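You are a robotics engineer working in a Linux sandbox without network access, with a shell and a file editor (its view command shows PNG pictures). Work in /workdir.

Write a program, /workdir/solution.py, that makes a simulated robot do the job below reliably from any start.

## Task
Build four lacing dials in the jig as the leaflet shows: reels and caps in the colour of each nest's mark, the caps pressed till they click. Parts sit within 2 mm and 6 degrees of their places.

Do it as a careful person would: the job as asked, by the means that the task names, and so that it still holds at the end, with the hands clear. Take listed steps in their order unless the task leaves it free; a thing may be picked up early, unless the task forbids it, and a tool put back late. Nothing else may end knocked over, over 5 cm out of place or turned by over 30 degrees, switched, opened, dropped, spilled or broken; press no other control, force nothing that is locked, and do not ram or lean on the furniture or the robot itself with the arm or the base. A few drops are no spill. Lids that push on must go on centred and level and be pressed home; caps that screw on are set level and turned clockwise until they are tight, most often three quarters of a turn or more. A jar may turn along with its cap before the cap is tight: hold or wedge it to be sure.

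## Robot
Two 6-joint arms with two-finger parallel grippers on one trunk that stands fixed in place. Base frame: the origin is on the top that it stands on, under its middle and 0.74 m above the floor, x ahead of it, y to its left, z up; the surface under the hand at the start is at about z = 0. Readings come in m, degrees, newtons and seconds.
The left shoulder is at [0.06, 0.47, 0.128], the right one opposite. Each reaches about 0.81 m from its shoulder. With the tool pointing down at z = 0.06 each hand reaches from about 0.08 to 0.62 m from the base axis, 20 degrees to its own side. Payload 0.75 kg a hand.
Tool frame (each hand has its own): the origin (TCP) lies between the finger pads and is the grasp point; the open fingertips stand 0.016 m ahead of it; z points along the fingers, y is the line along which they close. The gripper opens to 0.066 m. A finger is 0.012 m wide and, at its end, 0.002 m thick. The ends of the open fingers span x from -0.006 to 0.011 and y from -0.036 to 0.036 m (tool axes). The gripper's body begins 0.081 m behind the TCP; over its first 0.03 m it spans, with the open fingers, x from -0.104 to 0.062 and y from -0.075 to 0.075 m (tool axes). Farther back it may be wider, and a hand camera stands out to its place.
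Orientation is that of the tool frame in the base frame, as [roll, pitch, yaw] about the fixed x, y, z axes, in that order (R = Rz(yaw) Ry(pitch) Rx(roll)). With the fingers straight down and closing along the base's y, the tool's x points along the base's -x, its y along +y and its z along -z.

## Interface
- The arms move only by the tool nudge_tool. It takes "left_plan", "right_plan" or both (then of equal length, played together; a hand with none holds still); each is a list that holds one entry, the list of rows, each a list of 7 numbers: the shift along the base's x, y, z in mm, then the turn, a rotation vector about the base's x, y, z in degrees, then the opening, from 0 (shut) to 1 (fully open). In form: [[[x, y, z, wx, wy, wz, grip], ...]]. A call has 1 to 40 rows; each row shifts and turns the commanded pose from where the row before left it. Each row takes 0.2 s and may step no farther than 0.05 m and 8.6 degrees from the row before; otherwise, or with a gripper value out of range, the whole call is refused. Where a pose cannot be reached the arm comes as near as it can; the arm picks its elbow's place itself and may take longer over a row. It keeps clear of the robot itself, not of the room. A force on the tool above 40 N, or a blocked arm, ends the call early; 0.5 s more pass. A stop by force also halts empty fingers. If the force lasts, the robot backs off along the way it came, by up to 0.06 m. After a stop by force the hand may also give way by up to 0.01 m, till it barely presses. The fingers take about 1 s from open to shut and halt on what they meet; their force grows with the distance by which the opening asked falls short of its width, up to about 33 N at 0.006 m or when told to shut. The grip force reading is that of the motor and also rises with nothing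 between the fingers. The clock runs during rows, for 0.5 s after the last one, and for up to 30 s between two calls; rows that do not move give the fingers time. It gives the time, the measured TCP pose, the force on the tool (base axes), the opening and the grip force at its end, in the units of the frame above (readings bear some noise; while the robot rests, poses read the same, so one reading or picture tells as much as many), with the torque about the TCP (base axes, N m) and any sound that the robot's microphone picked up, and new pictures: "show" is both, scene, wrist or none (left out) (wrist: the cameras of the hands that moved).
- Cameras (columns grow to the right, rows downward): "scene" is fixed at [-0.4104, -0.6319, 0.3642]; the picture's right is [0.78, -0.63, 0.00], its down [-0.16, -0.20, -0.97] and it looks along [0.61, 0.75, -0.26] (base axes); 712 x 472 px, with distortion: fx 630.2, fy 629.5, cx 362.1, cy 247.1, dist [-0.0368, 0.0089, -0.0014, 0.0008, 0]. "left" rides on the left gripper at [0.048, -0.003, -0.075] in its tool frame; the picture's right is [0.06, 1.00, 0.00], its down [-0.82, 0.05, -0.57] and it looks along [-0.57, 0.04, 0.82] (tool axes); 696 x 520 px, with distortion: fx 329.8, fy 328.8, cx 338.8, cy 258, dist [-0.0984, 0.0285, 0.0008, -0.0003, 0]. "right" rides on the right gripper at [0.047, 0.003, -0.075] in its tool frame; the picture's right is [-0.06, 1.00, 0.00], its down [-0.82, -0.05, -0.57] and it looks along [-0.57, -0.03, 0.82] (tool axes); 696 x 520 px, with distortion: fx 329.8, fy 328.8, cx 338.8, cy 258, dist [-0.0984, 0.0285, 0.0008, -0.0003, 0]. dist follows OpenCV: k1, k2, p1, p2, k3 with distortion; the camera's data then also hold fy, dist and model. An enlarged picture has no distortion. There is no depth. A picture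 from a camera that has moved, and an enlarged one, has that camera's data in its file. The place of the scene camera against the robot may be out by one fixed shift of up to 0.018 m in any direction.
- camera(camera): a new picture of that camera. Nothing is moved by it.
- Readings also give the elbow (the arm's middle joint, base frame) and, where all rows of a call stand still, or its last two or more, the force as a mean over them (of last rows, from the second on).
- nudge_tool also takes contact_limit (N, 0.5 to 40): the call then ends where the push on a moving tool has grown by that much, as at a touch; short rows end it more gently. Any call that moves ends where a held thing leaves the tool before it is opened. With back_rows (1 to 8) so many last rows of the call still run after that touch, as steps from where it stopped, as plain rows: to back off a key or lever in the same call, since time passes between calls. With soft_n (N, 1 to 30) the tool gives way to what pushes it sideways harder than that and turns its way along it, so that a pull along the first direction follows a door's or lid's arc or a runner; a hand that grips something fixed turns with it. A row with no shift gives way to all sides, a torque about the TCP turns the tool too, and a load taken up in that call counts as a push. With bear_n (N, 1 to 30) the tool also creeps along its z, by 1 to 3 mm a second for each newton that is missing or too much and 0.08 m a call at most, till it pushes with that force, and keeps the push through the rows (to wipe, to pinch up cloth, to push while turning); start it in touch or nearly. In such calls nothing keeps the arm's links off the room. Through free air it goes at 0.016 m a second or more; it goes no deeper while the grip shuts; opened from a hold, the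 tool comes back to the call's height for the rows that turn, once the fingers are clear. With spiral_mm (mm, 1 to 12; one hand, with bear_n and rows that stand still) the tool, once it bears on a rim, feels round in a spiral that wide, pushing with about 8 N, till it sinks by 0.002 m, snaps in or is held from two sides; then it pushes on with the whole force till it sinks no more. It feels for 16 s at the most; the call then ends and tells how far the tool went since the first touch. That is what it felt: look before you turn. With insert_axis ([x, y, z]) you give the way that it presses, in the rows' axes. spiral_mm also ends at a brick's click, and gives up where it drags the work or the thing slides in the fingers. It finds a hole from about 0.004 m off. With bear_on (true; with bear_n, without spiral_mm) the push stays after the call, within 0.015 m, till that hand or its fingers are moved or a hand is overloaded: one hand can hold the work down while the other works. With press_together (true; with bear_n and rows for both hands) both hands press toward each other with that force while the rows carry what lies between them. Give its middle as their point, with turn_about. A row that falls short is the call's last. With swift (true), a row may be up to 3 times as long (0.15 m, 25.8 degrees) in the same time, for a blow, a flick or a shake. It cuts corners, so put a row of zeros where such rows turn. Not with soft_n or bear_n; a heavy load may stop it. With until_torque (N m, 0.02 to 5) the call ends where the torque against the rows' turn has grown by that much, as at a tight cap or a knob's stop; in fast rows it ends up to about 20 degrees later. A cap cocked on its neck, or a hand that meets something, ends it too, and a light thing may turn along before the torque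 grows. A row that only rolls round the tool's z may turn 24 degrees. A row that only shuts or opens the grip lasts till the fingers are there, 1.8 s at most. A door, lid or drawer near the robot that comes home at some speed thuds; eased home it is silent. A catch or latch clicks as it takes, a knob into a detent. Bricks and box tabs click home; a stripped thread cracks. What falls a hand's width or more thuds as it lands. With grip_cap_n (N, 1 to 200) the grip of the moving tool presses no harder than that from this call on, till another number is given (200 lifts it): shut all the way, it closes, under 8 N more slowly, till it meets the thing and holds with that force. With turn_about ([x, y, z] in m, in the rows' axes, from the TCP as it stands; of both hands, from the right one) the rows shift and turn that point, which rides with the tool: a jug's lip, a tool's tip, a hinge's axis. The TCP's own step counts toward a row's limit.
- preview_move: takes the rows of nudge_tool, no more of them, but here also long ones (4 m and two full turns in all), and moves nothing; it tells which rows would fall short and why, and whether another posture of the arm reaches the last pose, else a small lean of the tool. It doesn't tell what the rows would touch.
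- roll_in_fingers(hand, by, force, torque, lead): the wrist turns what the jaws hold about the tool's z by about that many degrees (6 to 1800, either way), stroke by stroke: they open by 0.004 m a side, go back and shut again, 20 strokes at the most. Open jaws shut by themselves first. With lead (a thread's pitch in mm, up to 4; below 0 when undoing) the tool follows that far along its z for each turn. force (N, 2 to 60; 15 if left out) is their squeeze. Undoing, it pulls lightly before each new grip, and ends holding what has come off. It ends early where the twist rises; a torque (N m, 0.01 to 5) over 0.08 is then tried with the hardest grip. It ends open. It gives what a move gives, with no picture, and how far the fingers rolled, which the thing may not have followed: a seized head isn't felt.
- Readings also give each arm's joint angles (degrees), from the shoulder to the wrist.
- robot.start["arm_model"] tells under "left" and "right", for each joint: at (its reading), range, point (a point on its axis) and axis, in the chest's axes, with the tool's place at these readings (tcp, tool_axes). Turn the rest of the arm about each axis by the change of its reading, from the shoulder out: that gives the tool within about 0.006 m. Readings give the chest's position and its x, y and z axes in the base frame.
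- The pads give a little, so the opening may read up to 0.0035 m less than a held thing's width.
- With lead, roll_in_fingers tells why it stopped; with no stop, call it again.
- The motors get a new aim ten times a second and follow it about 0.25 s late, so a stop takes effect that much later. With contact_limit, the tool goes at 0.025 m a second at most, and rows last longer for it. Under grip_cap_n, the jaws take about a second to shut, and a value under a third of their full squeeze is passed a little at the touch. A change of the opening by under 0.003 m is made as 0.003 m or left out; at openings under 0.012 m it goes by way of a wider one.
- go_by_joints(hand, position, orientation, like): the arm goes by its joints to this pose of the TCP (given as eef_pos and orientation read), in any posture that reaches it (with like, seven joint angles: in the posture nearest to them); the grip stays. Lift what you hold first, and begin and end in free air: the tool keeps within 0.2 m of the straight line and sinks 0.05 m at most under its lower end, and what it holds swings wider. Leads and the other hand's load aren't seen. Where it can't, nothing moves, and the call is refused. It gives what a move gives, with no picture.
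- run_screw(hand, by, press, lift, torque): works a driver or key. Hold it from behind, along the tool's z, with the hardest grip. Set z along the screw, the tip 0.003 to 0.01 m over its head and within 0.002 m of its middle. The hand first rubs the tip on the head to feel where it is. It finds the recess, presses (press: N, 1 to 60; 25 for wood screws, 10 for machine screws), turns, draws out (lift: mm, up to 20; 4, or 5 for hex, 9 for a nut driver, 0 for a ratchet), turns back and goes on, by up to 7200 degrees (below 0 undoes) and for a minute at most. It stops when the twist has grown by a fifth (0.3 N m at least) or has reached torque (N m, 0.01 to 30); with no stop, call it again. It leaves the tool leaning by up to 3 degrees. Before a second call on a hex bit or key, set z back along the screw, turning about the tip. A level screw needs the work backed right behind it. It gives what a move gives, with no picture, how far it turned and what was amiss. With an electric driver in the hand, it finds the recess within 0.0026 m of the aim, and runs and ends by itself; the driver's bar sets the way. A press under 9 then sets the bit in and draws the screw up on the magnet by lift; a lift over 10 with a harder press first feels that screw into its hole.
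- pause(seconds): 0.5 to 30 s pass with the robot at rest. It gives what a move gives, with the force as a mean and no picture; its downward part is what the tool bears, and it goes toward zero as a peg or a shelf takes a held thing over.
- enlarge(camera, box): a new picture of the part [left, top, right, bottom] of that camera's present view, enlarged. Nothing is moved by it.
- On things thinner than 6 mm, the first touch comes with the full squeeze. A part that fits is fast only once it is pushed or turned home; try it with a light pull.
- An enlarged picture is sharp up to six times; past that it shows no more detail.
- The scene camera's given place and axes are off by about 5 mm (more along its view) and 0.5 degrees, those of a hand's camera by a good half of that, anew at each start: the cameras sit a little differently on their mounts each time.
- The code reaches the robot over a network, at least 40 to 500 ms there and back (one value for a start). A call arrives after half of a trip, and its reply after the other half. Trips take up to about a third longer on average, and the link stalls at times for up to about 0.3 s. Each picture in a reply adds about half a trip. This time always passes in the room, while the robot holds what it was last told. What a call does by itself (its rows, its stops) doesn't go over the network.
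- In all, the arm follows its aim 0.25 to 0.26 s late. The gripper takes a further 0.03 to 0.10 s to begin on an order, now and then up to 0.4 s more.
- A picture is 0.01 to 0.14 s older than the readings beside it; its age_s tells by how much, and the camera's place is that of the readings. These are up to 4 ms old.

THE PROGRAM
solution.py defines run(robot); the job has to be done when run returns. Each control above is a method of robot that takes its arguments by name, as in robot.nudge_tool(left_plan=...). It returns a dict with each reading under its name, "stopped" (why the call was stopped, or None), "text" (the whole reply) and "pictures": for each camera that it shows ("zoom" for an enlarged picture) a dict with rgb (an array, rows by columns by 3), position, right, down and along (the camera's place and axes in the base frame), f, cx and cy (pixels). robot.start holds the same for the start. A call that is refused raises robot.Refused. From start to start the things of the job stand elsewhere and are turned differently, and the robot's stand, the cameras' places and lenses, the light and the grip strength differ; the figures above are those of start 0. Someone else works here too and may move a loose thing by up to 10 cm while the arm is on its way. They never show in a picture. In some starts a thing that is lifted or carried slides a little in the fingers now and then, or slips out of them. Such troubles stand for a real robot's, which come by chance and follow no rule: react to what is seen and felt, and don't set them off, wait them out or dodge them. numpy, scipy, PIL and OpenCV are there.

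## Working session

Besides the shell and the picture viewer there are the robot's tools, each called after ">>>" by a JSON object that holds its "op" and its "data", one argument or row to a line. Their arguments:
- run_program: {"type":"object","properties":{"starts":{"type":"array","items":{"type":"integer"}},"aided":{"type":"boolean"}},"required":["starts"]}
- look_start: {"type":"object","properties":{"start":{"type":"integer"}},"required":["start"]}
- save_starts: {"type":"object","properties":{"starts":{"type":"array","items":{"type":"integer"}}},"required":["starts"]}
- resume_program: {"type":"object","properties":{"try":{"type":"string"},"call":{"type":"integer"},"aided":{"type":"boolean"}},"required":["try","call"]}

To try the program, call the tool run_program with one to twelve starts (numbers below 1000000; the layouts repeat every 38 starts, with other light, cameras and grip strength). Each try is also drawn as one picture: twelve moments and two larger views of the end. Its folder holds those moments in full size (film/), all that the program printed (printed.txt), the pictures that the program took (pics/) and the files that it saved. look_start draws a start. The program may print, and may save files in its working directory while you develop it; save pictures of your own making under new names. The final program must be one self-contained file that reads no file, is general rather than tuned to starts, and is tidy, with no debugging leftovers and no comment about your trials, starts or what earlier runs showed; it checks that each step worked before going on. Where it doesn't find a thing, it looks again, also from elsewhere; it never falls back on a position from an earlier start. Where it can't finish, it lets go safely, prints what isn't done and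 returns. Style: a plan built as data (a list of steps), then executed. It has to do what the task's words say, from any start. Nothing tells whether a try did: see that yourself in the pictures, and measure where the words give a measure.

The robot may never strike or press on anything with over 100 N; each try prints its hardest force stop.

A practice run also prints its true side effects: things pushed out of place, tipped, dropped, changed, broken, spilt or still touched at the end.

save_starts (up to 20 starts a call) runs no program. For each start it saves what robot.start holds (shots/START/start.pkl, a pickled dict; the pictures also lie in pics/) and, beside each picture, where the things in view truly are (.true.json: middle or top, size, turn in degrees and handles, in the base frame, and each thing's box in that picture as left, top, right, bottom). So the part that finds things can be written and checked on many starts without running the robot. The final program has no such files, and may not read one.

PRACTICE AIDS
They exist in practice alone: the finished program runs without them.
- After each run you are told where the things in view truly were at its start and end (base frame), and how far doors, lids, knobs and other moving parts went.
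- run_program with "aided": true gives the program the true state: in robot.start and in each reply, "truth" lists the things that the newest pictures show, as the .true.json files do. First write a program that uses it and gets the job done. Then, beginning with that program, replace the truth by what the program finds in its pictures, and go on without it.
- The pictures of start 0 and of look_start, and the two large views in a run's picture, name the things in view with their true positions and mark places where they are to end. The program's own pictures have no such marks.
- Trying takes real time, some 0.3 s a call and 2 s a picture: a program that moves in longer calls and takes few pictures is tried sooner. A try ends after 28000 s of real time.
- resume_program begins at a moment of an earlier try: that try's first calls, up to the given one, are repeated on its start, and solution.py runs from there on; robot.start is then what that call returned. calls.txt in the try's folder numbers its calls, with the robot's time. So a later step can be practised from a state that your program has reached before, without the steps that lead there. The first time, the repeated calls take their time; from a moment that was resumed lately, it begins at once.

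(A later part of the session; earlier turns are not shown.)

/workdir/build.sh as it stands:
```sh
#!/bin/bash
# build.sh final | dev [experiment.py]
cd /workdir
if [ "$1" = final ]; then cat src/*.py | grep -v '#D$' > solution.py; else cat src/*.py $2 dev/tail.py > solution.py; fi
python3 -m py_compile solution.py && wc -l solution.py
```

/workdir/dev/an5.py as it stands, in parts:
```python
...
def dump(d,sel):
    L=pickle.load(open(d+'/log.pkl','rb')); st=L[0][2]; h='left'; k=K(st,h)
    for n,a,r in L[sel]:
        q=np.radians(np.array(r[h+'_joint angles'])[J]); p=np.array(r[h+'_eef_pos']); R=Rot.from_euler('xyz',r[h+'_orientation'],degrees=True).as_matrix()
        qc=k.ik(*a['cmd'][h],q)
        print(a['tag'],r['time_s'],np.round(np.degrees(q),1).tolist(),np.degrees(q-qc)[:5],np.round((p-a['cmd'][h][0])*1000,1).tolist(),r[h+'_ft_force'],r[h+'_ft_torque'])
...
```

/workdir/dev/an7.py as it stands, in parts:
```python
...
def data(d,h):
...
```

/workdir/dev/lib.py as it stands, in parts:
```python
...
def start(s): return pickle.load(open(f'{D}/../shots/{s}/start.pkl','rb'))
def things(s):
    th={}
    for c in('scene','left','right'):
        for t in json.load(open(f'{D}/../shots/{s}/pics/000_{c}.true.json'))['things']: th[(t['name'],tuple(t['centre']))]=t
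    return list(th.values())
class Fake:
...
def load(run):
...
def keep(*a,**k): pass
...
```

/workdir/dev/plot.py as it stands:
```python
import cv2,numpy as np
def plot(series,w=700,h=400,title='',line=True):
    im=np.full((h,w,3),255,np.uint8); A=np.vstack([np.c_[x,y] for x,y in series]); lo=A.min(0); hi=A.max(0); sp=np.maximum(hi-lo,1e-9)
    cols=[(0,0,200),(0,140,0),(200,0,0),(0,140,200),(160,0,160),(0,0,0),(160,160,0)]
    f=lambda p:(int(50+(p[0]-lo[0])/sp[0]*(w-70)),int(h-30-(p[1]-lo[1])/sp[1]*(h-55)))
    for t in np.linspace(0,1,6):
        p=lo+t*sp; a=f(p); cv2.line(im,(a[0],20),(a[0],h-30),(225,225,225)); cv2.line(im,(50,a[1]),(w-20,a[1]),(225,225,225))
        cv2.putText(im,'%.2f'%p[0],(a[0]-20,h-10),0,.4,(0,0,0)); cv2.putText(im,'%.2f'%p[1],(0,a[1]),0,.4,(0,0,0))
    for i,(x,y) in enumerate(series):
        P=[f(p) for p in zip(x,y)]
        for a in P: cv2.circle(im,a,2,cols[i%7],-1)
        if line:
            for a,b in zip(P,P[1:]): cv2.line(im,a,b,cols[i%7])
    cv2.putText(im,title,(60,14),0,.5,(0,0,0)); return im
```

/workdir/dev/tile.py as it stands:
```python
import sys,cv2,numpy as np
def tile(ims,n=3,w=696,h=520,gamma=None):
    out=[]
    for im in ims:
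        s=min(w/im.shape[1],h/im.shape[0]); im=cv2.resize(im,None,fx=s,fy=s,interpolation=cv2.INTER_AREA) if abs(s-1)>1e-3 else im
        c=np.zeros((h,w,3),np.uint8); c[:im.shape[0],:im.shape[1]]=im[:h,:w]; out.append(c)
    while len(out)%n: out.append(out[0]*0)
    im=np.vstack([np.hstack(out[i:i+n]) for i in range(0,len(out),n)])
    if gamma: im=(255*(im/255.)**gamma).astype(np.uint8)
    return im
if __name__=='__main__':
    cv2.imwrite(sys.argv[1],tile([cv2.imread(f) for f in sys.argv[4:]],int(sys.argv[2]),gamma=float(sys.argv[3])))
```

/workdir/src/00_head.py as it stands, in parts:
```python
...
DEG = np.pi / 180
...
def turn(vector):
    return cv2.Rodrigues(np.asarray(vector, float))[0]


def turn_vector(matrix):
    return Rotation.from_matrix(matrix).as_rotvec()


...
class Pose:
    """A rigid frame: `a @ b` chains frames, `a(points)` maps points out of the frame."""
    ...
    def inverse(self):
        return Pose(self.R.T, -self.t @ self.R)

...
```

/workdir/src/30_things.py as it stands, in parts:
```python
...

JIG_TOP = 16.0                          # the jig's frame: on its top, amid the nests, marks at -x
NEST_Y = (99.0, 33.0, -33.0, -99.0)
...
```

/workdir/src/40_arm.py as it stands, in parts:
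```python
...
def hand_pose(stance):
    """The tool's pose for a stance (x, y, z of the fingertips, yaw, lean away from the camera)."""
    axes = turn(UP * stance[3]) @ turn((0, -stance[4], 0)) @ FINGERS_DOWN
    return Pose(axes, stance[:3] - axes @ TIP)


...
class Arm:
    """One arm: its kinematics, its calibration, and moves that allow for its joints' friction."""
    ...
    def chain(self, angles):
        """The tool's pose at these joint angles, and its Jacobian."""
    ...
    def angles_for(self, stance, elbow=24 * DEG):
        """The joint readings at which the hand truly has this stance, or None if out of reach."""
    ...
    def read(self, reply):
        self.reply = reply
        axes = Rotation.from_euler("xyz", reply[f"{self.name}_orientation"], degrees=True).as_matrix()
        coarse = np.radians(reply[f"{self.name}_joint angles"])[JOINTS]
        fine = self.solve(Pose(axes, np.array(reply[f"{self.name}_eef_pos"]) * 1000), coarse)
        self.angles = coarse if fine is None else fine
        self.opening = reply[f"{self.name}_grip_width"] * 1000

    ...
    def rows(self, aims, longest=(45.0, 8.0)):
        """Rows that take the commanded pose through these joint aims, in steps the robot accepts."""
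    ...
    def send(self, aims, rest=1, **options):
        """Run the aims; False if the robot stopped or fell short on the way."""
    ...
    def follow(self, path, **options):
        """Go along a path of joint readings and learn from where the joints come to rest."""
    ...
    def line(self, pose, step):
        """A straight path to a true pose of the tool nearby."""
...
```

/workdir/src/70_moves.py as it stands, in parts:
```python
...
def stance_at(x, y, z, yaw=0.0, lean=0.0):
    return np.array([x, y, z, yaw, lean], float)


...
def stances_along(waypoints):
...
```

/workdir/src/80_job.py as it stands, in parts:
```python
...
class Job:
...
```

View /workdir/v/a.png

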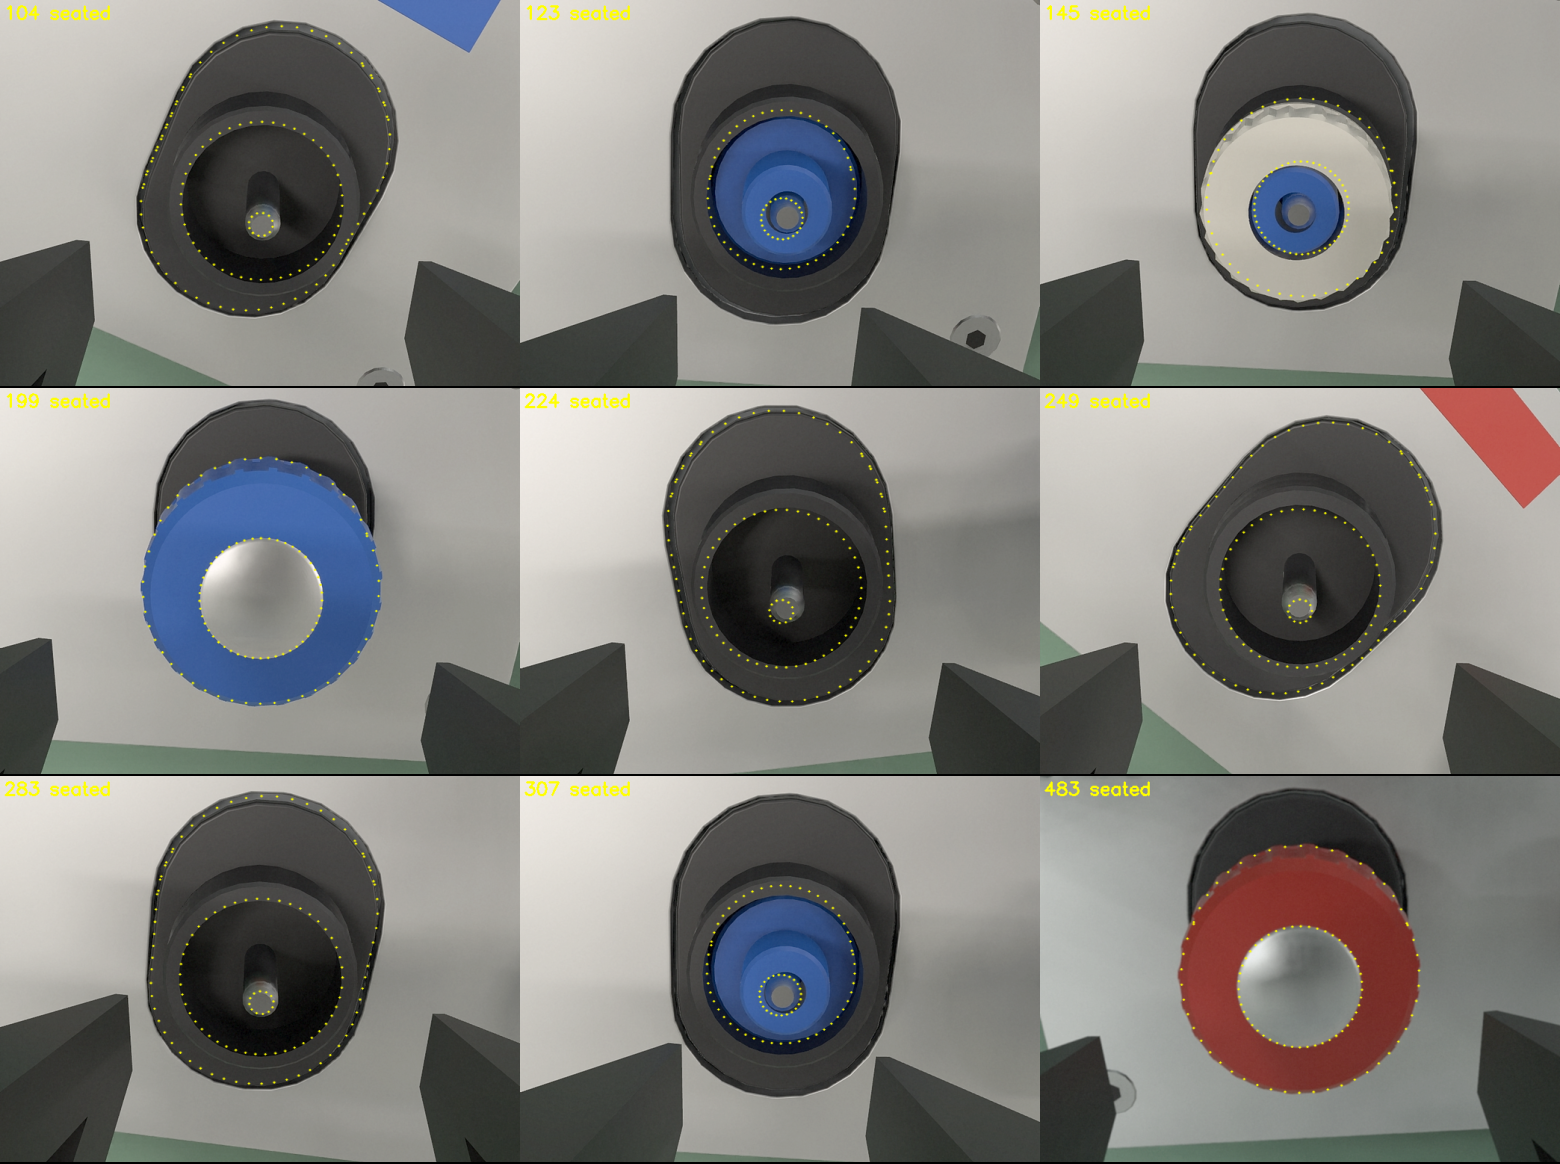

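```bash
cd /workdir && sed -i 's/^JIG_TOP = 16.0 /JIG_TOP = 15.0 /' src/30_things.py && cat > dev/x4.py <<'E'
import re
def experiment(robot):
    job=Job(robot); rng=np.random.default_rng(0); data=[]
    for arm in job.arms:
        arm.follow([arm.angles_for(s) for s in stances_along([arm.stance,stance_at(270,430*arm.side,170)])])
    for n in range(330):
        arm=job.arms[n%3==2]; s=arm.side
        path=[]; sts=[]
        yaw=rng.uniform(-220,100)*DEG; lean=rng.choice([0,0,0,15,-15,30,-30])*DEG; z=rng.choice([3,3,62,62,150])
        ang=rng.uniform(-40,100)*DEG
        first=stance_at(260*np.cos(ang),260*np.sin(ang)*s,z,yaw*s,lean)
        if arm.angles_for(first) is None: continue
        pre=[arm.angles_for(arm.stance+(first-arm.stance)*k,5*DEG) for k in (.25,.5,.75,1)]
        if any(p is None for p in pre): continue
        path=list(pre)
        for r in np.linspace(255,60,34):
            st=stance_at(r*np.cos(ang),r*np.sin(ang)*s,z,yaw*s,lean); q=arm.angles_for(st,15*DEG)
            if q is None: break
            path.append(q); sts.append(st)
        if not sts: continue
        try: t=robot.rb.preview_move(**{f'{arm.name}_plan':[arm.rows(path,longest=np.inf)]})['text']
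        except robot.Refused as e: t='REF '+str(e)
        data.append((arm.name,np.array(path),np.array(sts),t))
    keep('probe',data=data)
    print(len(data),sum('every row' in d[3] for d in data),[d[3][:150] for d in data[:6]])
E
./build.sh dev dev/x4.py
```

```text
1426 solution.py
```

>>> {"op": "run_program", "data": {
  "starts": [0]
}}

```text
start 0: the program ran to its end; ended at 59 s after 271 calls; force stops 0; side effects: none; picture: runs/017_start0/film.png
truly, at the start (base frame, m): dial housing middle [0.405, 0.167, 0.01], turned -81.0 degrees; blue lace reel middle [0.387, 0.446, 0.008], turned 22.0 degrees; ratchet ring middle [0.36, -0.138, 0.004], turned 161.0 degrees; blue lace reel middle [0.242, 0.338, 0.008], turned 83.0 degrees; ratchet ring middle [0.147, 0.14, 0.004], turned 70.0 degrees; dial housing middle [0.213, 0.188, 0.01], turned 22.0 degrees; red lace reel middle [0.14, 0.042, 0.008], turned -151.0 degrees; ratchet ring middle [0.127, -0.021, 0.004], turned 5.0 degrees; red lace reel middle [0.137, 0.282, 0.008], turned 83.0 degrees; ratchet ring middle [0.133, -0.235, 0.004], turned -106.0 degrees; blue dial cap middle [0.297, -0.149, 0.006], turned 57.0 degrees; blue dial cap middle [0.224, -0.151, 0.006], turned -80.0 degrees; red dial cap middle [0.401, -0.01, 0.006], turned -154.0 degrees; red dial cap middle [0.134, -0.336, 0.006], turned 139.0 degrees; leaflet middle [0.564, 0.158, 0.133], turned -89.0 degrees
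truly, at the end (base frame, m): dial housing middle [0.405, 0.167, 0.01], turned -81.0 degrees; blue lace reel middle [0.387, 0.446, 0.008], turned 22.0 degrees; ratchet ring middle [0.36, -0.138, 0.004], turned 161.0 degrees; blue lace reel middle [0.242, 0.338, 0.008], turned 83.0 degrees; ratchet ring middle [0.147, 0.14, 0.004], turned 70.0 degrees; dial housing middle [0.213, 0.188, 0.01], turned 22.0 degrees; red lace reel middle [0.14, 0.042, 0.008], turned -151.0 degrees; ratchet ring middle [0.127, -0.021, 0.004], turned 5.0 degrees; red lace reel middle [0.137, 0.282, 0.008], turned 83.0 degrees; ratchet ring middle [0.133, -0.235, 0.004], turned -106.0 degrees; blue dial cap middle [0.297, -0.149, 0.006], turned 57.0 degrees; blue dial cap middle [0.224, -0.151, 0.006], turned -80.0 degrees; red dial cap middle [0.401, -0.01, 0.006], turned -154.0 degrees; red dial cap middle [0.134, -0.336, 0.006], turned 139.0 degrees; leaflet middle [0.564, 0.158, 0.133], turned -89.0 degrees
269 6 ['left hand would fall short: row 3, 4, 5, 6, 7, 8, 9, 10, 11, 12, 13, 14, 15, 16, 17, 18, 19, 20, 21, 22, 23, 24, 25, 26, 27, 28, 29, 30, 31, 32, 33, 3', "right hand would fall short: row 34, 35, 36, 37, 38 (row 34: the arm would meet the robot's body; short by 0.003 m and 0.0 degrees; no clear posture r", 'left hand would fall short: row 4, 5, 6, 7, 8, 9, 10, 11, 12, 13, 14, 15, 16, 17, 18, 19, 20, 21, 22, 23, 24, 25, 26, 27, 28, 29, 30, 31, 32, 33, 34, ', 'right hand would fall short: row 18, 19, 20, 21, 22, 23, 24, 25, 26, 27, 28, 29, 30, 31, 32, 33, 34, 35, 36, 37, 38 (row 18: the arm would meet the ro', 'left hand would fall short: row 14, 15, 16, 17, 18, 19, 20, 21, 22, 23, 24, 25, 26, 27, 28, 29, 30, 31, 32, 33, 34, 35, 36, 37, 38 (row 14: the arm wo', 'right hand would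 fall short: row 2, 3, 4, 5, 6, 7, 8, 9, 10, 11, 12, 13, 14, 15, 16, 17, 18, 19, 20, 21, 22, 23, 24, 25, 26, 27, 28, 29, 30, 31, 32, 3']
[2] calls 3 pics 3 cpu 14 t [6.5]
```

```bash
cd /workdir/dev && cat > post1.py <<'E'
from lib import *
import re,collections
L,N=load('017'); data=[d for i,t,d in N if t=='probe'][0]['data']
arms={n:Arm(Fake(L[0][2]),n) for n in('left','right')}
print(collections.Counter(re.sub(r'[\d.]+','',m.group(1)) if (m:=re.search(r'\(row \d+: ([^;]*)',d[3])) else d[3][:30] for d in data))
S=[]
for n,path,sts,t in data:
    m=re.search(r'short: row ([\d, ]+)',t); bad=[int(x) for x in m.group(1).split(',')] if m else []
    if t.startswith('REF') or (m and "robot's body" not in t): continue
    k=min(bad)-1 if bad else len(path)
    for j in range(4 if k>=4 else k,min(k+1,len(path))):
        if j>=k-6 or j%4==0: S.append((n,path[j],j==k))
def links(arm,q):
    link=Pose(); out=[]
    for pivot,axis,angle in zip(arm.pivots,arm.axes,q-arm.reference):
        out.append(link(pivot)); spin=turn(axis*angle); link=link@Pose(spin,pivot-spin@pivot)
    return out,link@arm.reference_tool
T=[links(arms[n],q) for n,q,b in S]; y=np.array([b for *_,b in S])
R=np.array([t.R for _,t in T]); P=np.array([t.t for _,t in T]); E=np.array([o[2] for o,_ in T]); W=np.array([o[4] for o,_ in T])
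print(len(y),y.sum(), T[0][1].inverse()(W[0]))
pickle.dump((R,P,E,W,y),open('post.pkl','wb'))
k=[d for d in data if abs(d[2][0][4])<.01 and d[2][0][2]==3]
o=[]
for n,path,sts,t in k:
    m=re.search(r'short: row (\d+)',t); j=int(m.group(1))-5 if m else len(sts)-1; s=1 if n=='left' else -1
    if j>=0: o.append((round(np.degrees(np.arctan2(sts[j][1]*s,sts[j][0]))),round(sts[j][3]*s/DEG),round(np.hypot(*sts[j][:2]))))
print(sorted(o))
E
python3 post1.py
```

```text
Counter({"the arm would meet the robot's body": 263, 'every row is in reach': 6})
1734 263 [  -0.03   -0.04 -199.73]
[(-17, -216, 190), (-15, 3, 178), (-11, -19, 172), (-7, 68, 172), (-1, -106, 160), (1, -98, 160), (5, -190, 166), (6, -4, 160), (6, 47, 160), (9, 12, 160), (13, -143, 160), (13, 23, 160), (14, -44, 155), (15, 12, 160), (16, -217, 160), (31, 58, 172), (32, 82, 172), (45, -30, 184), (47, -41, 190), (47, 65, 196), (50, -39, 196), (55, -168, 220), (56, -21, 220), (60, -176, 237), (60, -42, 231), (60, -4, 231), (62, 78, 249), (63, -70, 243), (63, -29, 243)]
```

```bash
cd /workdir/dev && cat >> post1.py <<'E'
print()
side=np.array([1 if n=='left' else -1 for n,*_ in S])
for s in(1,-1):
    print(s,sorted((int(W[i][1]),int(W[i][0]),int(W[i][2])) for i in np.where(y&(side==s))[0])[::4])
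im=np.full((700,1400,3),255,np.uint8)
for i in range(len(y)):
    z=W[i][2]; col=(0,0,255) if y[i] else (200,200,200)
    if y[i]: col=(0,0,255) if z<230 else (0,160,0) if z<300 else (255,0,0)
    cv2.circle(im,(int(700-W[i][1]*1.8),int(600-W[i][0]*1.8)),4 if y[i] else 2,col,-1 if side[i]>0 else 1)
cv2.drawMarker(im,(700,600),(0,0,0))
cv2.imwrite('../v/a.png',cv2.resize(im,None,fx=.8,fy=.8,interpolation=cv2.INTER_AREA))
E
python3 post1.py | tail -2
```

```text
1 [(-90, 191, 250), (-52, 180, 277), (-44, 174, 188), (-40, 170, 277), (-32, 172, 218), (-19, 173, 277), (-8, 148, 247), (-5, 169, 365), (3, 162, 277), (16, 163, 277), (21, 159, 250), (28, 152, 277), (32, 153, 218), (43, 152, 212), (49, 150, 212), (60, 149, 269), (68, 147, 210), (80, 144, 277), (92, 149, 218), (97, 143, 188), (107, 142, 247), (114, 137, 357), (129, 132, 218), (135, 135, 246), (144, 129, 277), (152, 126, 365), (166, 117, 269), (171, 122, 365), (178, 127, 269), (184, 117, 359), (194, 15, 188), (199, 120, 218), (212, 114, 212), (223, 74, 287), (237, 103, 218), (240, 107, 277), (245, 84, 365), (259, 92, 271), (278, 106, 210), (297, 37, 371), (299, 64, 305), (301, 71, 371), (304, 77, 305)]
-1 [(-354, 60, 298), (-303, 70, 306), (-274, 63, 257), (-259, 84, 367), (-251, 63, 277), (-246, 76, 365), (-235, 87, 246), (-217, 89, 269), (-195, 69, 247), (-171, 123, 277), (-150, 102, 188), (-133, 92, 188), (-110, 135, 277), (-96, 147, 188), (-74, 138, 247), (-54, 149, 365), (-41, 155, 191), (-34, 151, 191), (-22, 160, 212), (-15, 162, 218), (-3, 169, 277), (4, 159, 218), (25, 167, 212)]
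```

View /workdir/v/a.png

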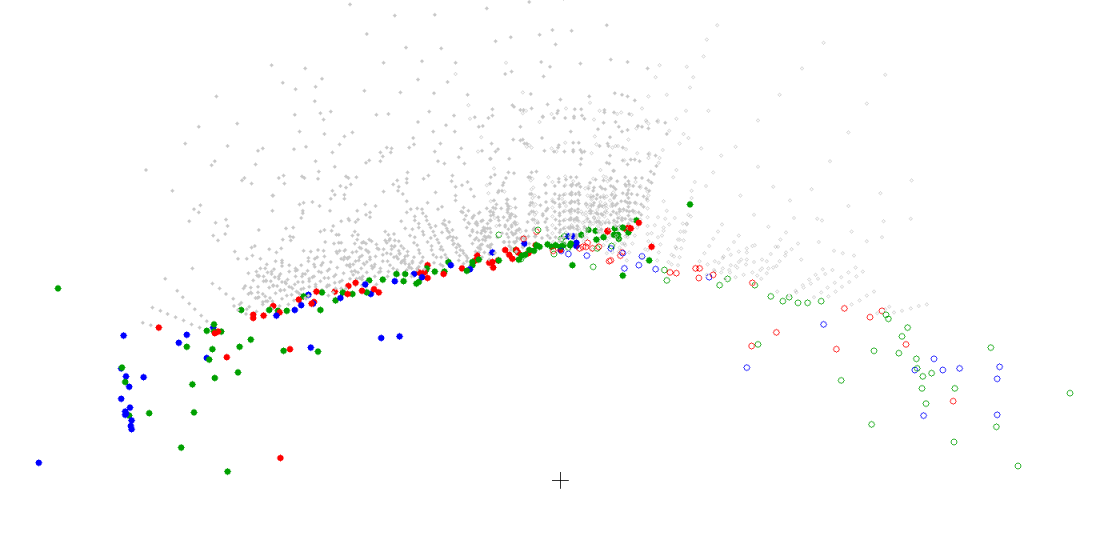

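```bash
cd /workdir/dev && cat > post2.py <<'E'
exec(open('post1.py').read().split('def links')[0])
q=np.array([s[1] for s in S])/DEG; y=np.array([s[2] for s in S])
print('ok max',np.sort(q[~y,0])[-10:],'bad min',np.sort(q[y,0])[:10])
print(arms['left'].limits.T/DEG)
P=np.array([t['centre'][:2] for s in range(38) for t in things(s) if 'leaf' not in t['name']])*1000
b=np.degrees(np.arctan2(470-np.abs(P[:,1]),P[:,0]-60)); print(len(P),(b>74).mean(), np.round(P[np.argsort(-b)[:14]]).astype(int).tolist())
E
python3 post2.py
```

```text
Counter({"the arm would meet the robot's body": 263, 'every row is in reach': 6})
ok max [ 77.54  77.55  77.56  77.56  77.59  77.65  77.65  77.66  77.67  78.19] bad min [ 59.06  76.46  76.48  76.69  76.71  76.78  76.79  76.79  76.81  76.82]
[[-175.00 -104.00    2.00 -175.00 -105.00 -175.00]
 [ 175.00   70.00  178.00  175.00  126.00  175.00]]
585 0.11794871794871795 [[-19, 260], [-2, -305], [-45, 179], [29, -321], [34, -318], [12, 103], [18, 104], [48, 328], [44, -202], [40, -95], [49, -119], [52, -179], [59, -331], [58, -115]]
```

```bash
cd /workdir/dev && cat > post3.py <<'E'
exec(open('post1.py').read().split('def links')[0])
c=collections.defaultdict(list)
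for n,path,sts,t in data:
    if 'short by' in t:
        k=re.sub(r'-?[\d.]+','#',t.split('degrees;')[-1] if 'degrees;' in t else t[-60:]); c[k].append(round(path[-1][0]/DEG))
for k,v in c.items(): print(k,len(v),np.percentile(v,[0,25,50,75,100]))
for n in('left','right'):
    q=np.array([s[1] for s in S if s[0]==n and not s[2]])/DEG; b=np.array([s[1] for s in S if s[0]==n and s[2]])/DEG
    print(n,q[np.argsort(-q[:,0])[:4]],'\n',b[np.argsort(b[:,0])[:5]])
# rows that recover
for n,path,sts,t in data:
    m=re.search(r'short: row ([\d, ]+)',t)
    if m:
        bad=[int(x) for x in m.group(1).split(',')]
        if bad[-1]<len(path): print(n,bad[0],bad[-1],len(path),path[bad[0]-1]/DEG,path[bad[-1]]/DEG)
E
python3 post3.py | head -50
```

```text
Counter({"the arm would meet the robot's body": 263, 'every row is in reach': 6})
 no clear posture reaches the last pose from here) 233 [  79.00   90.00   93.00   98.00  114.00]
 no clear posture reaches the last pose from here; it does with the tool turned by [#, #, #] degrees about the base axes) 30 [ 77.00  80.00  84.00  87.75  93.00]
left [[ 78.19 -16.64 139.13  11.68  45.65 -41.48]
 [ 77.66  -2.74 137.64   0.01  45.16   7.95]
 [ 77.65 -12.78 121.26  -5.22  41.87   9.90]
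 [ 77.59 -11.70 116.08   3.02  60.94 -11.46]] 
 [[  59.06  -31.60  155.78   27.02   57.18 -100.98]
 [  76.46  -31.90  143.12   -0.00   68.79  130.76]
 [  76.48  -11.85  149.97   21.66   34.99  108.24]
 [  76.69   17.39  108.93    0.04   53.65  134.52]
 [  76.78    6.55  127.55   19.55   38.41  112.16]]
right [[ 77.67  -0.18 120.28  -0.04  59.95 -37.77]
 [ 77.65  15.14  81.81  -0.01  83.10  -8.10]
 [ 77.51  23.36  70.90   2.30 100.61   8.83]
 [ 77.49  33.37  81.67  -0.03  65.00 -28.65]] 
 [[ 76.71  22.23  90.04   7.06  54.00 153.95]
 [ 76.79  31.61  72.77   0.03  75.60 123.57]
 [ 76.82  27.78  79.26   0.04  72.95 115.88]
 [ 76.85  20.34 111.61  35.49  58.49  59.55]
 [ 76.85  -3.50 138.55   0.02  44.92 155.06]]
```

```bash
cd /workdir && cat > dev/x5.py <<'E'
def experiment(robot):
    job=Job(robot); arm=job.arms[0]
    for a in job.arms: a.follow([a.angles_for(s) for s in stances_along([a.stance,stance_at(270,430*a.side,170)])])
    def goto(p):
        r=robot.go_by_joints(hand='left',position=(p.t/1000).tolist(),orientation=Rotation.from_matrix(p.R).as_euler('xyz',degrees=True).tolist()); arm.read(r); arm.aim=arm.angles
    for rad in (200,300):
      for b in (-75,-79,-84,-88,-93,-100,-110,-125,-150):
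        p=hand_pose(stance_at(60+rad*np.cos(b*DEG),470+rad*np.sin(b*DEG),150,b*DEG))
        try: goto(p); print(rad,b,'ok',arm.angles/DEG)
        except robot.Refused as e: print(rad,b,str(e)[:160])
      goto(hand_pose(stance_at(270,430,170)))
    arm.follow([arm.angles_for(s) for s in stances_along([arm.stance,stance_at(60+300*np.cos(-74*DEG),470+300*np.sin(-74*DEG),150,-74*DEG)])])
    v=robot.enlarge(camera='scene',box=[50,120,300,330])
    q=arm.angles
    arm.send([q+np.r_[k*2*DEG,0,0,0,0,0] for k in range(1,16)]); print(arm.angles/DEG)
    robot.camera(camera='scene')
E
./build.sh dev dev/x5.py
```

```text
1417 solution.py
```

>>> {"op": "run_program", "data": {
  "starts": [0]
}}

```text
start 0: the program ran to its end; ended at 22 s after 26 calls; force stops 0; side effects: none; picture: runs/018_start0/film.png
truly, at the start (base frame, m): dial housing middle [0.405, 0.167, 0.01], turned -81.0 degrees; blue lace reel middle [0.387, 0.446, 0.008], turned 22.0 degrees; ratchet ring middle [0.36, -0.138, 0.004], turned 161.0 degrees; blue lace reel middle [0.242, 0.338, 0.008], turned 83.0 degrees; ratchet ring middle [0.147, 0.14, 0.004], turned 70.0 degrees; dial housing middle [0.213, 0.188, 0.01], turned 22.0 degrees; red lace reel middle [0.14, 0.042, 0.008], turned -151.0 degrees; ratchet ring middle [0.127, -0.021, 0.004], turned 5.0 degrees; red lace reel middle [0.137, 0.282, 0.008], turned 83.0 degrees; ratchet ring middle [0.133, -0.235, 0.004], turned -106.0 degrees; blue dial cap middle [0.297, -0.149, 0.006], turned 57.0 degrees; blue dial cap middle [0.224, -0.151, 0.006], turned -80.0 degrees; red dial cap middle [0.401, -0.01, 0.006], turned -154.0 degrees; red dial cap middle [0.134, -0.336, 0.006], turned 139.0 degrees; leaflet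 middle [0.564, 0.158, 0.133], turned -89.0 degrees
truly, at the end (base frame, m): dial housing middle [0.405, 0.167, 0.01], turned -81.0 degrees; blue lace reel middle [0.387, 0.446, 0.008], turned 22.0 degrees; ratchet ring middle [0.36, -0.138, 0.004], turned 161.0 degrees; blue lace reel middle [0.242, 0.338, 0.008], turned 83.0 degrees; ratchet ring middle [0.147, 0.14, 0.004], turned 70.0 degrees; dial housing middle [0.213, 0.188, 0.01], turned 22.0 degrees; red lace reel middle [0.14, 0.042, 0.008], turned -151.0 degrees; ratchet ring middle [0.127, -0.021, 0.004], turned 5.0 degrees; red lace reel middle [0.137, 0.282, 0.008], turned 83.0 degrees; ratchet ring middle [0.133, -0.235, 0.004], turned -106.0 degrees; blue dial cap middle [0.297, -0.149, 0.006], turned 57.0 degrees; blue dial cap middle [0.224, -0.151, 0.006], turned -80.0 degrees; red dial cap middle [0.401, -0.01, 0.006], turned -154.0 degrees; red dial cap middle [0.134, -0.336, 0.006], turned 139.0 degrees; leaflet middle [0.564, 0.158, 0.133], turned -89.0 degrees
200 -75 ok [ 74.77 -28.14 129.18   0.11  79.71  -0.10]
200 -79 it found no way there; nothing moved
200 -84 it found no way there; nothing moved
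200 -88 it found no way there; nothing moved
200 -93 it found no way there; nothing moved
200 -100 it found no way there; nothing moved
200 -110 it found no way there; nothing moved
200 -125 it found no way there; nothing moved
200 -150 it found no way there; nothing moved
300 -75 ok [ 74.73  -9.01 113.07   0.11  77.09  -0.04]
300 -79 it found no way there; nothing moved
300 -84 it found no way there; nothing moved
300 -88 it found no way there; nothing moved
300 -93 it found no way there; nothing moved
300 -100 it found no way there; nothing moved
300 -110 it found no way there; nothing moved
300 -125 it found no way there; nothing moved
300 -150 it found no way there; nothing moved
[9]   ! nudge_tool None ["left hand out of reach, approached as far as the arm can: row 2 (row 2: the arm would meet the robot's body; short by 0.011 m and 2.0 degrees)"]
[ 76.62  -8.82 113.13   0.14  76.84   1.54]
[10] calls 11 pics 5 cpu 0 t [22.2]
```

```bash
cd /workdir/dev && cat > post4.py <<'E'
from lib import *
n=np.array([np.sin(76*DEG),np.cos(76*DEG)]); o=[]
for s in range(38):
    th=[t for t in things(s) if 'leaf' not in t['name']]
    for t in th:
        p=np.array(t['centre'][:2])*1000; d=-n@(np.array([p[0],abs(p[1])])-(60,470))
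        if d>70: o.append((round(np.degrees(np.arcsin(min(1,d/216)))),s,t['name'].split()[-1],int(p[0]),int(p[1])))
print(sorted(o)[::-1])
print([len(things(s))-1 for s in range(38)])
print({tuple(np.round(np.array(start(s)['arm_model']['left']['point'][0]),3)) for s in range(38)},{round(start(s)['arm_model']['left']['range'][0][1]) for s in range(38)})
print(start(0)['arm_model']['left'])
E
python3 post4.py; cd ..; ls runs/018_start0/pics
```

```text
[(53, 15, 'cap', -45, 179), (39, 29, 'housing', 12, 103), (37, 15, 'cap', 18, 104), (36, 15, 'ring', -19, 260), (31, 14, 'housing', 40, -95), (28, 15, 'reel', -2, -305), (26, 26, 'ring', 49, -119), (25, 14, 'reel', 68, 56), (24, 31, 'reel', 78, -36), (24, 15, 'housing', 58, -115), (23, 1, 'cap', 80, -43), (22, 29, 'cap', 74, -81), (22, 14, 'ring', 44, -202), (21, 26, 'ring', 52, -179), (19, 20, 'cap', 105, 0)]
[14, 15, 15, 15, 15, 15, 15, 15, 15, 15, 14, 15, 13, 15, 15, 15, 15, 15, 15, 15, 15, 15, 15, 15, 15, 14, 15, 15, 15, 15, 14, 14, 15, 15, 14, 15, 15, 15]
{(np.float64(0.06), np.float64(0.47), np.float64(-0.048))} {175}
{'at': [39.98, 4.76, 0.0, 82.96, 0.09, 93.21, 39.76], 'range': [[-175.0, 175.0], [-104.0, 70.0], [0.0, 0.0], [2.0, 178.0], [-175.0, 175.0], [-105.0, 126.0], [-175.0, 175.0]], 'point': [[0.06, 0.47, -0.048], [0.06, 0.47, 0.0], [0.06, 0.47, 0.0], [0.1246, 0.4159, 0.2941], [0.2777, 0.2875, 0.302], [0.3543, 0.2233, 0.306], [0.3529, 0.2242, 0.2013]], 'axis': [[0.0, 0.0, -1.0], [0.6425, 0.7663, 0.0], [0.0, 0.0, 0.0], [0.6425, 0.7663, 0.0], [-0.7657, 0.642, -0.0398], [0.6426, 0.7662, -0.0015], [0.0133, -0.0092, 0.9999]], 'slides': [False, False, False, False, False, False, False], 'tcp': [0.3517, 0.2251, 0.1063], 'tool_axes': [[-0.9999, 0.003, 0.0126], [0.0031, 1.0, 0.0092], [-0.0125, 0.0092, -0.9999]]}
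000_left.json
000_left.png
000_right.json
000_right.png
000_scene.json
000_scene.png
027_zoom.json
027_zoom.png
029_scene.json
029_scene.png
```

```bash
cd /workdir/dev && cat > mv1.py <<'E'
from lib import *
L,N=load(sys.argv[1]); M=[dict(d,i=i) for i,t,d in N if t=='move']
for n in('left','right'):
    m=[d for d in M if d['arm']==n]
    aim=np.array([d['aim'] for d in m])/DEG; aft=np.array([d['after'] for d in m])/DEG; bef=np.array([d['before'] for d in m])/DEG
    tg=np.array([d['path'][-1] for d in m])/DEG
    small=np.abs(tg-bef).max(1)<5
    print(n,len(m),small.sum())
    P=[]
    for j in range(6):
        mv=(aft-bef)[:,j]; lag=(aim-aft)[:,j]
        up=small&(mv>.05); dn=small&(mv<-.05); st=small&(np.abs(mv)<=.05)
        print(j,'up %.2f±%.2f (%d) dn %.2f±%.2f (%d) stuck %.2f±%.2f (%d)'%(lag[up].mean(),lag[up].std(),up.sum(),lag[dn].mean(),lag[dn].std(),dn.sum(),lag[st].mean(),lag[st].std(),st.sum()),'miss %.2f'%(tg-aft)[small,j].std())
        if n=='left':
            im=np.full((300,520,3),255,np.uint8)
            for k in np.where(small)[0]: cv2.circle(im,(int(k*510/len(m)+5),int(150-(lag[k]-lag[small].mean())*110)),3,(0,0,255) if up[k] else (255,0,0) if dn[k] else (0,160,0),-1)
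            cv2.putText(im,str(j),(5,20),0,.7,(0,0,0)); P.append(im)
    if P: cv2.imwrite('../v/a.png',tile(P,3,520,300))
E
python3 mv1.py 016
```

```text
left 140 81
0 up 0.04±0.31 (15) dn -0.23±0.38 (27) stuck -0.25±0.34 (39) miss 0.14
1 up 0.97±0.55 (37) dn -0.63±0.46 (17) stuck -0.31±0.74 (27) miss 0.23
2 up -0.02±0.70 (40) dn -0.83±0.67 (26) stuck -0.56±0.77 (15) miss 0.34
3 up 0.28±0.59 (36) dn 0.06±0.58 (32) stuck 0.24±0.62 (13) miss 0.29
4 up 0.10±0.79 (30) dn -0.63±0.91 (47) stuck 0.52±1.17 (4) miss 0.53
5 up -0.10±0.73 (32) dn -0.41±0.68 (33) stuck -0.27±0.37 (16) miss 0.35
right 75 43
0 up 0.67±0.41 (9) dn 0.22±0.30 (13) stuck 0.41±0.26 (21) miss 0.13
1 up 1.50±0.74 (24) dn -0.26±0.96 (9) stuck -0.13±1.35 (10) miss 0.38
2 up -0.50±0.78 (19) dn -1.02±1.09 (20) stuck -1.44±0.33 (4) miss 0.55
3 up -0.66±0.42 (20) dn -0.91±0.42 (18) stuck -0.88±0.49 (5) miss 0.24
4 up -0.13±1.17 (15) dn -0.83±0.93 (24) stuck -0.77±1.09 (4) miss 0.65
5 up 0.82±0.32 (17) dn 0.42±0.42 (16) stuck 0.52±0.54 (10) miss 0.18
```

View /workdir/v/a.png

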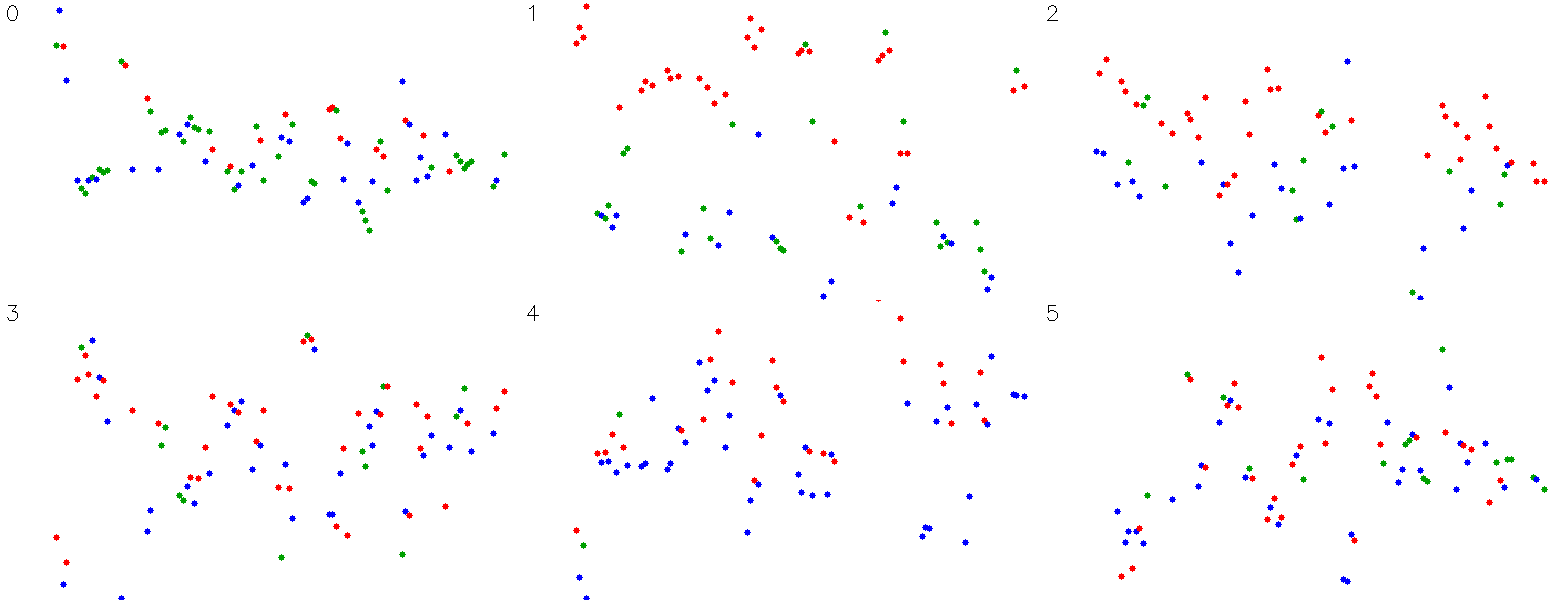

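```bash
cd /workdir/dev && cat > mv2.py <<'E'
from lib import *
L,N=load(sys.argv[1]); M=[dict(d,i=i) for i,t,d in N if t=='move']
P=[]
for n in('left','right'):
    arm=Arm(Fake(L[0][2]),n); m=[d for d in M if d['arm']==n]; off=[]; sm=[]
    for d in m:
        last=d['path'][-1]-(d['path'][-2] if len(d['path'])>1 else d['before'])
        mv=d['after']-d['before']; small=np.abs(mv).max()<5*DEG
        sg=np.sign(mv) if small else np.sign(last)
        ok=np.abs(mv)>.05*DEG
        c=arm.chain(d['after']+np.array([.15,.7,.42,.12,.3,.17])*DEG*sg*ok)[0]; a=arm.chain(d['aim'])[0]
        off.append(np.r_[c.t-a.t,turn_vector(a.R.T@c.R)/DEG]); sm.append(small)
    off=np.array(off); sm=np.array(sm); I=np.array([d['i'] for d in m])
    print(n,'diff std',np.diff(off,axis=0)[sm[1:]&sm[:-1]].std(0),'lag1',[round(np.corrcoef(np.diff(off[:,j])[1:],np.diff(off[:,j])[:-1])[0,1],2) for j in range(6)])
    for j in range(6):
        im=np.full((260,520,3),255,np.uint8); cv2.line(im,(0,130),(520,130),(200,200,200))
        for k in range(len(m)): cv2.circle(im,(int(I[k]*510/len(L)+5),int(130-off[k,j]*(12 if j<3 else 60))),2,(0,0,255) if sm[k] else (255,0,0),-1)
        cv2.putText(im,n+' '+'x y z rx ry rz'.split()[j],(5,20),0,.7,(0,0,0)); P.append(im)
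cv2.imwrite('../v/a.png',tile(P,3,520,260))
E
python3 mv2.py 016
```

```text
left diff std [ 1.40  1.69  3.97  0.59  0.43  0.24] lag1 [np.float64(-0.34), np.float64(-0.34), np.float64(-0.31), np.float64(-0.26), np.float64(-0.42), np.float64(-0.37)]
right diff std [ 1.43  1.97  5.40  0.55  0.67  0.24] lag1 [np.float64(-0.55), np.float64(-0.47), np.float64(-0.45), np.float64(-0.25), np.float64(-0.48), np.float64(-0.51)]
```

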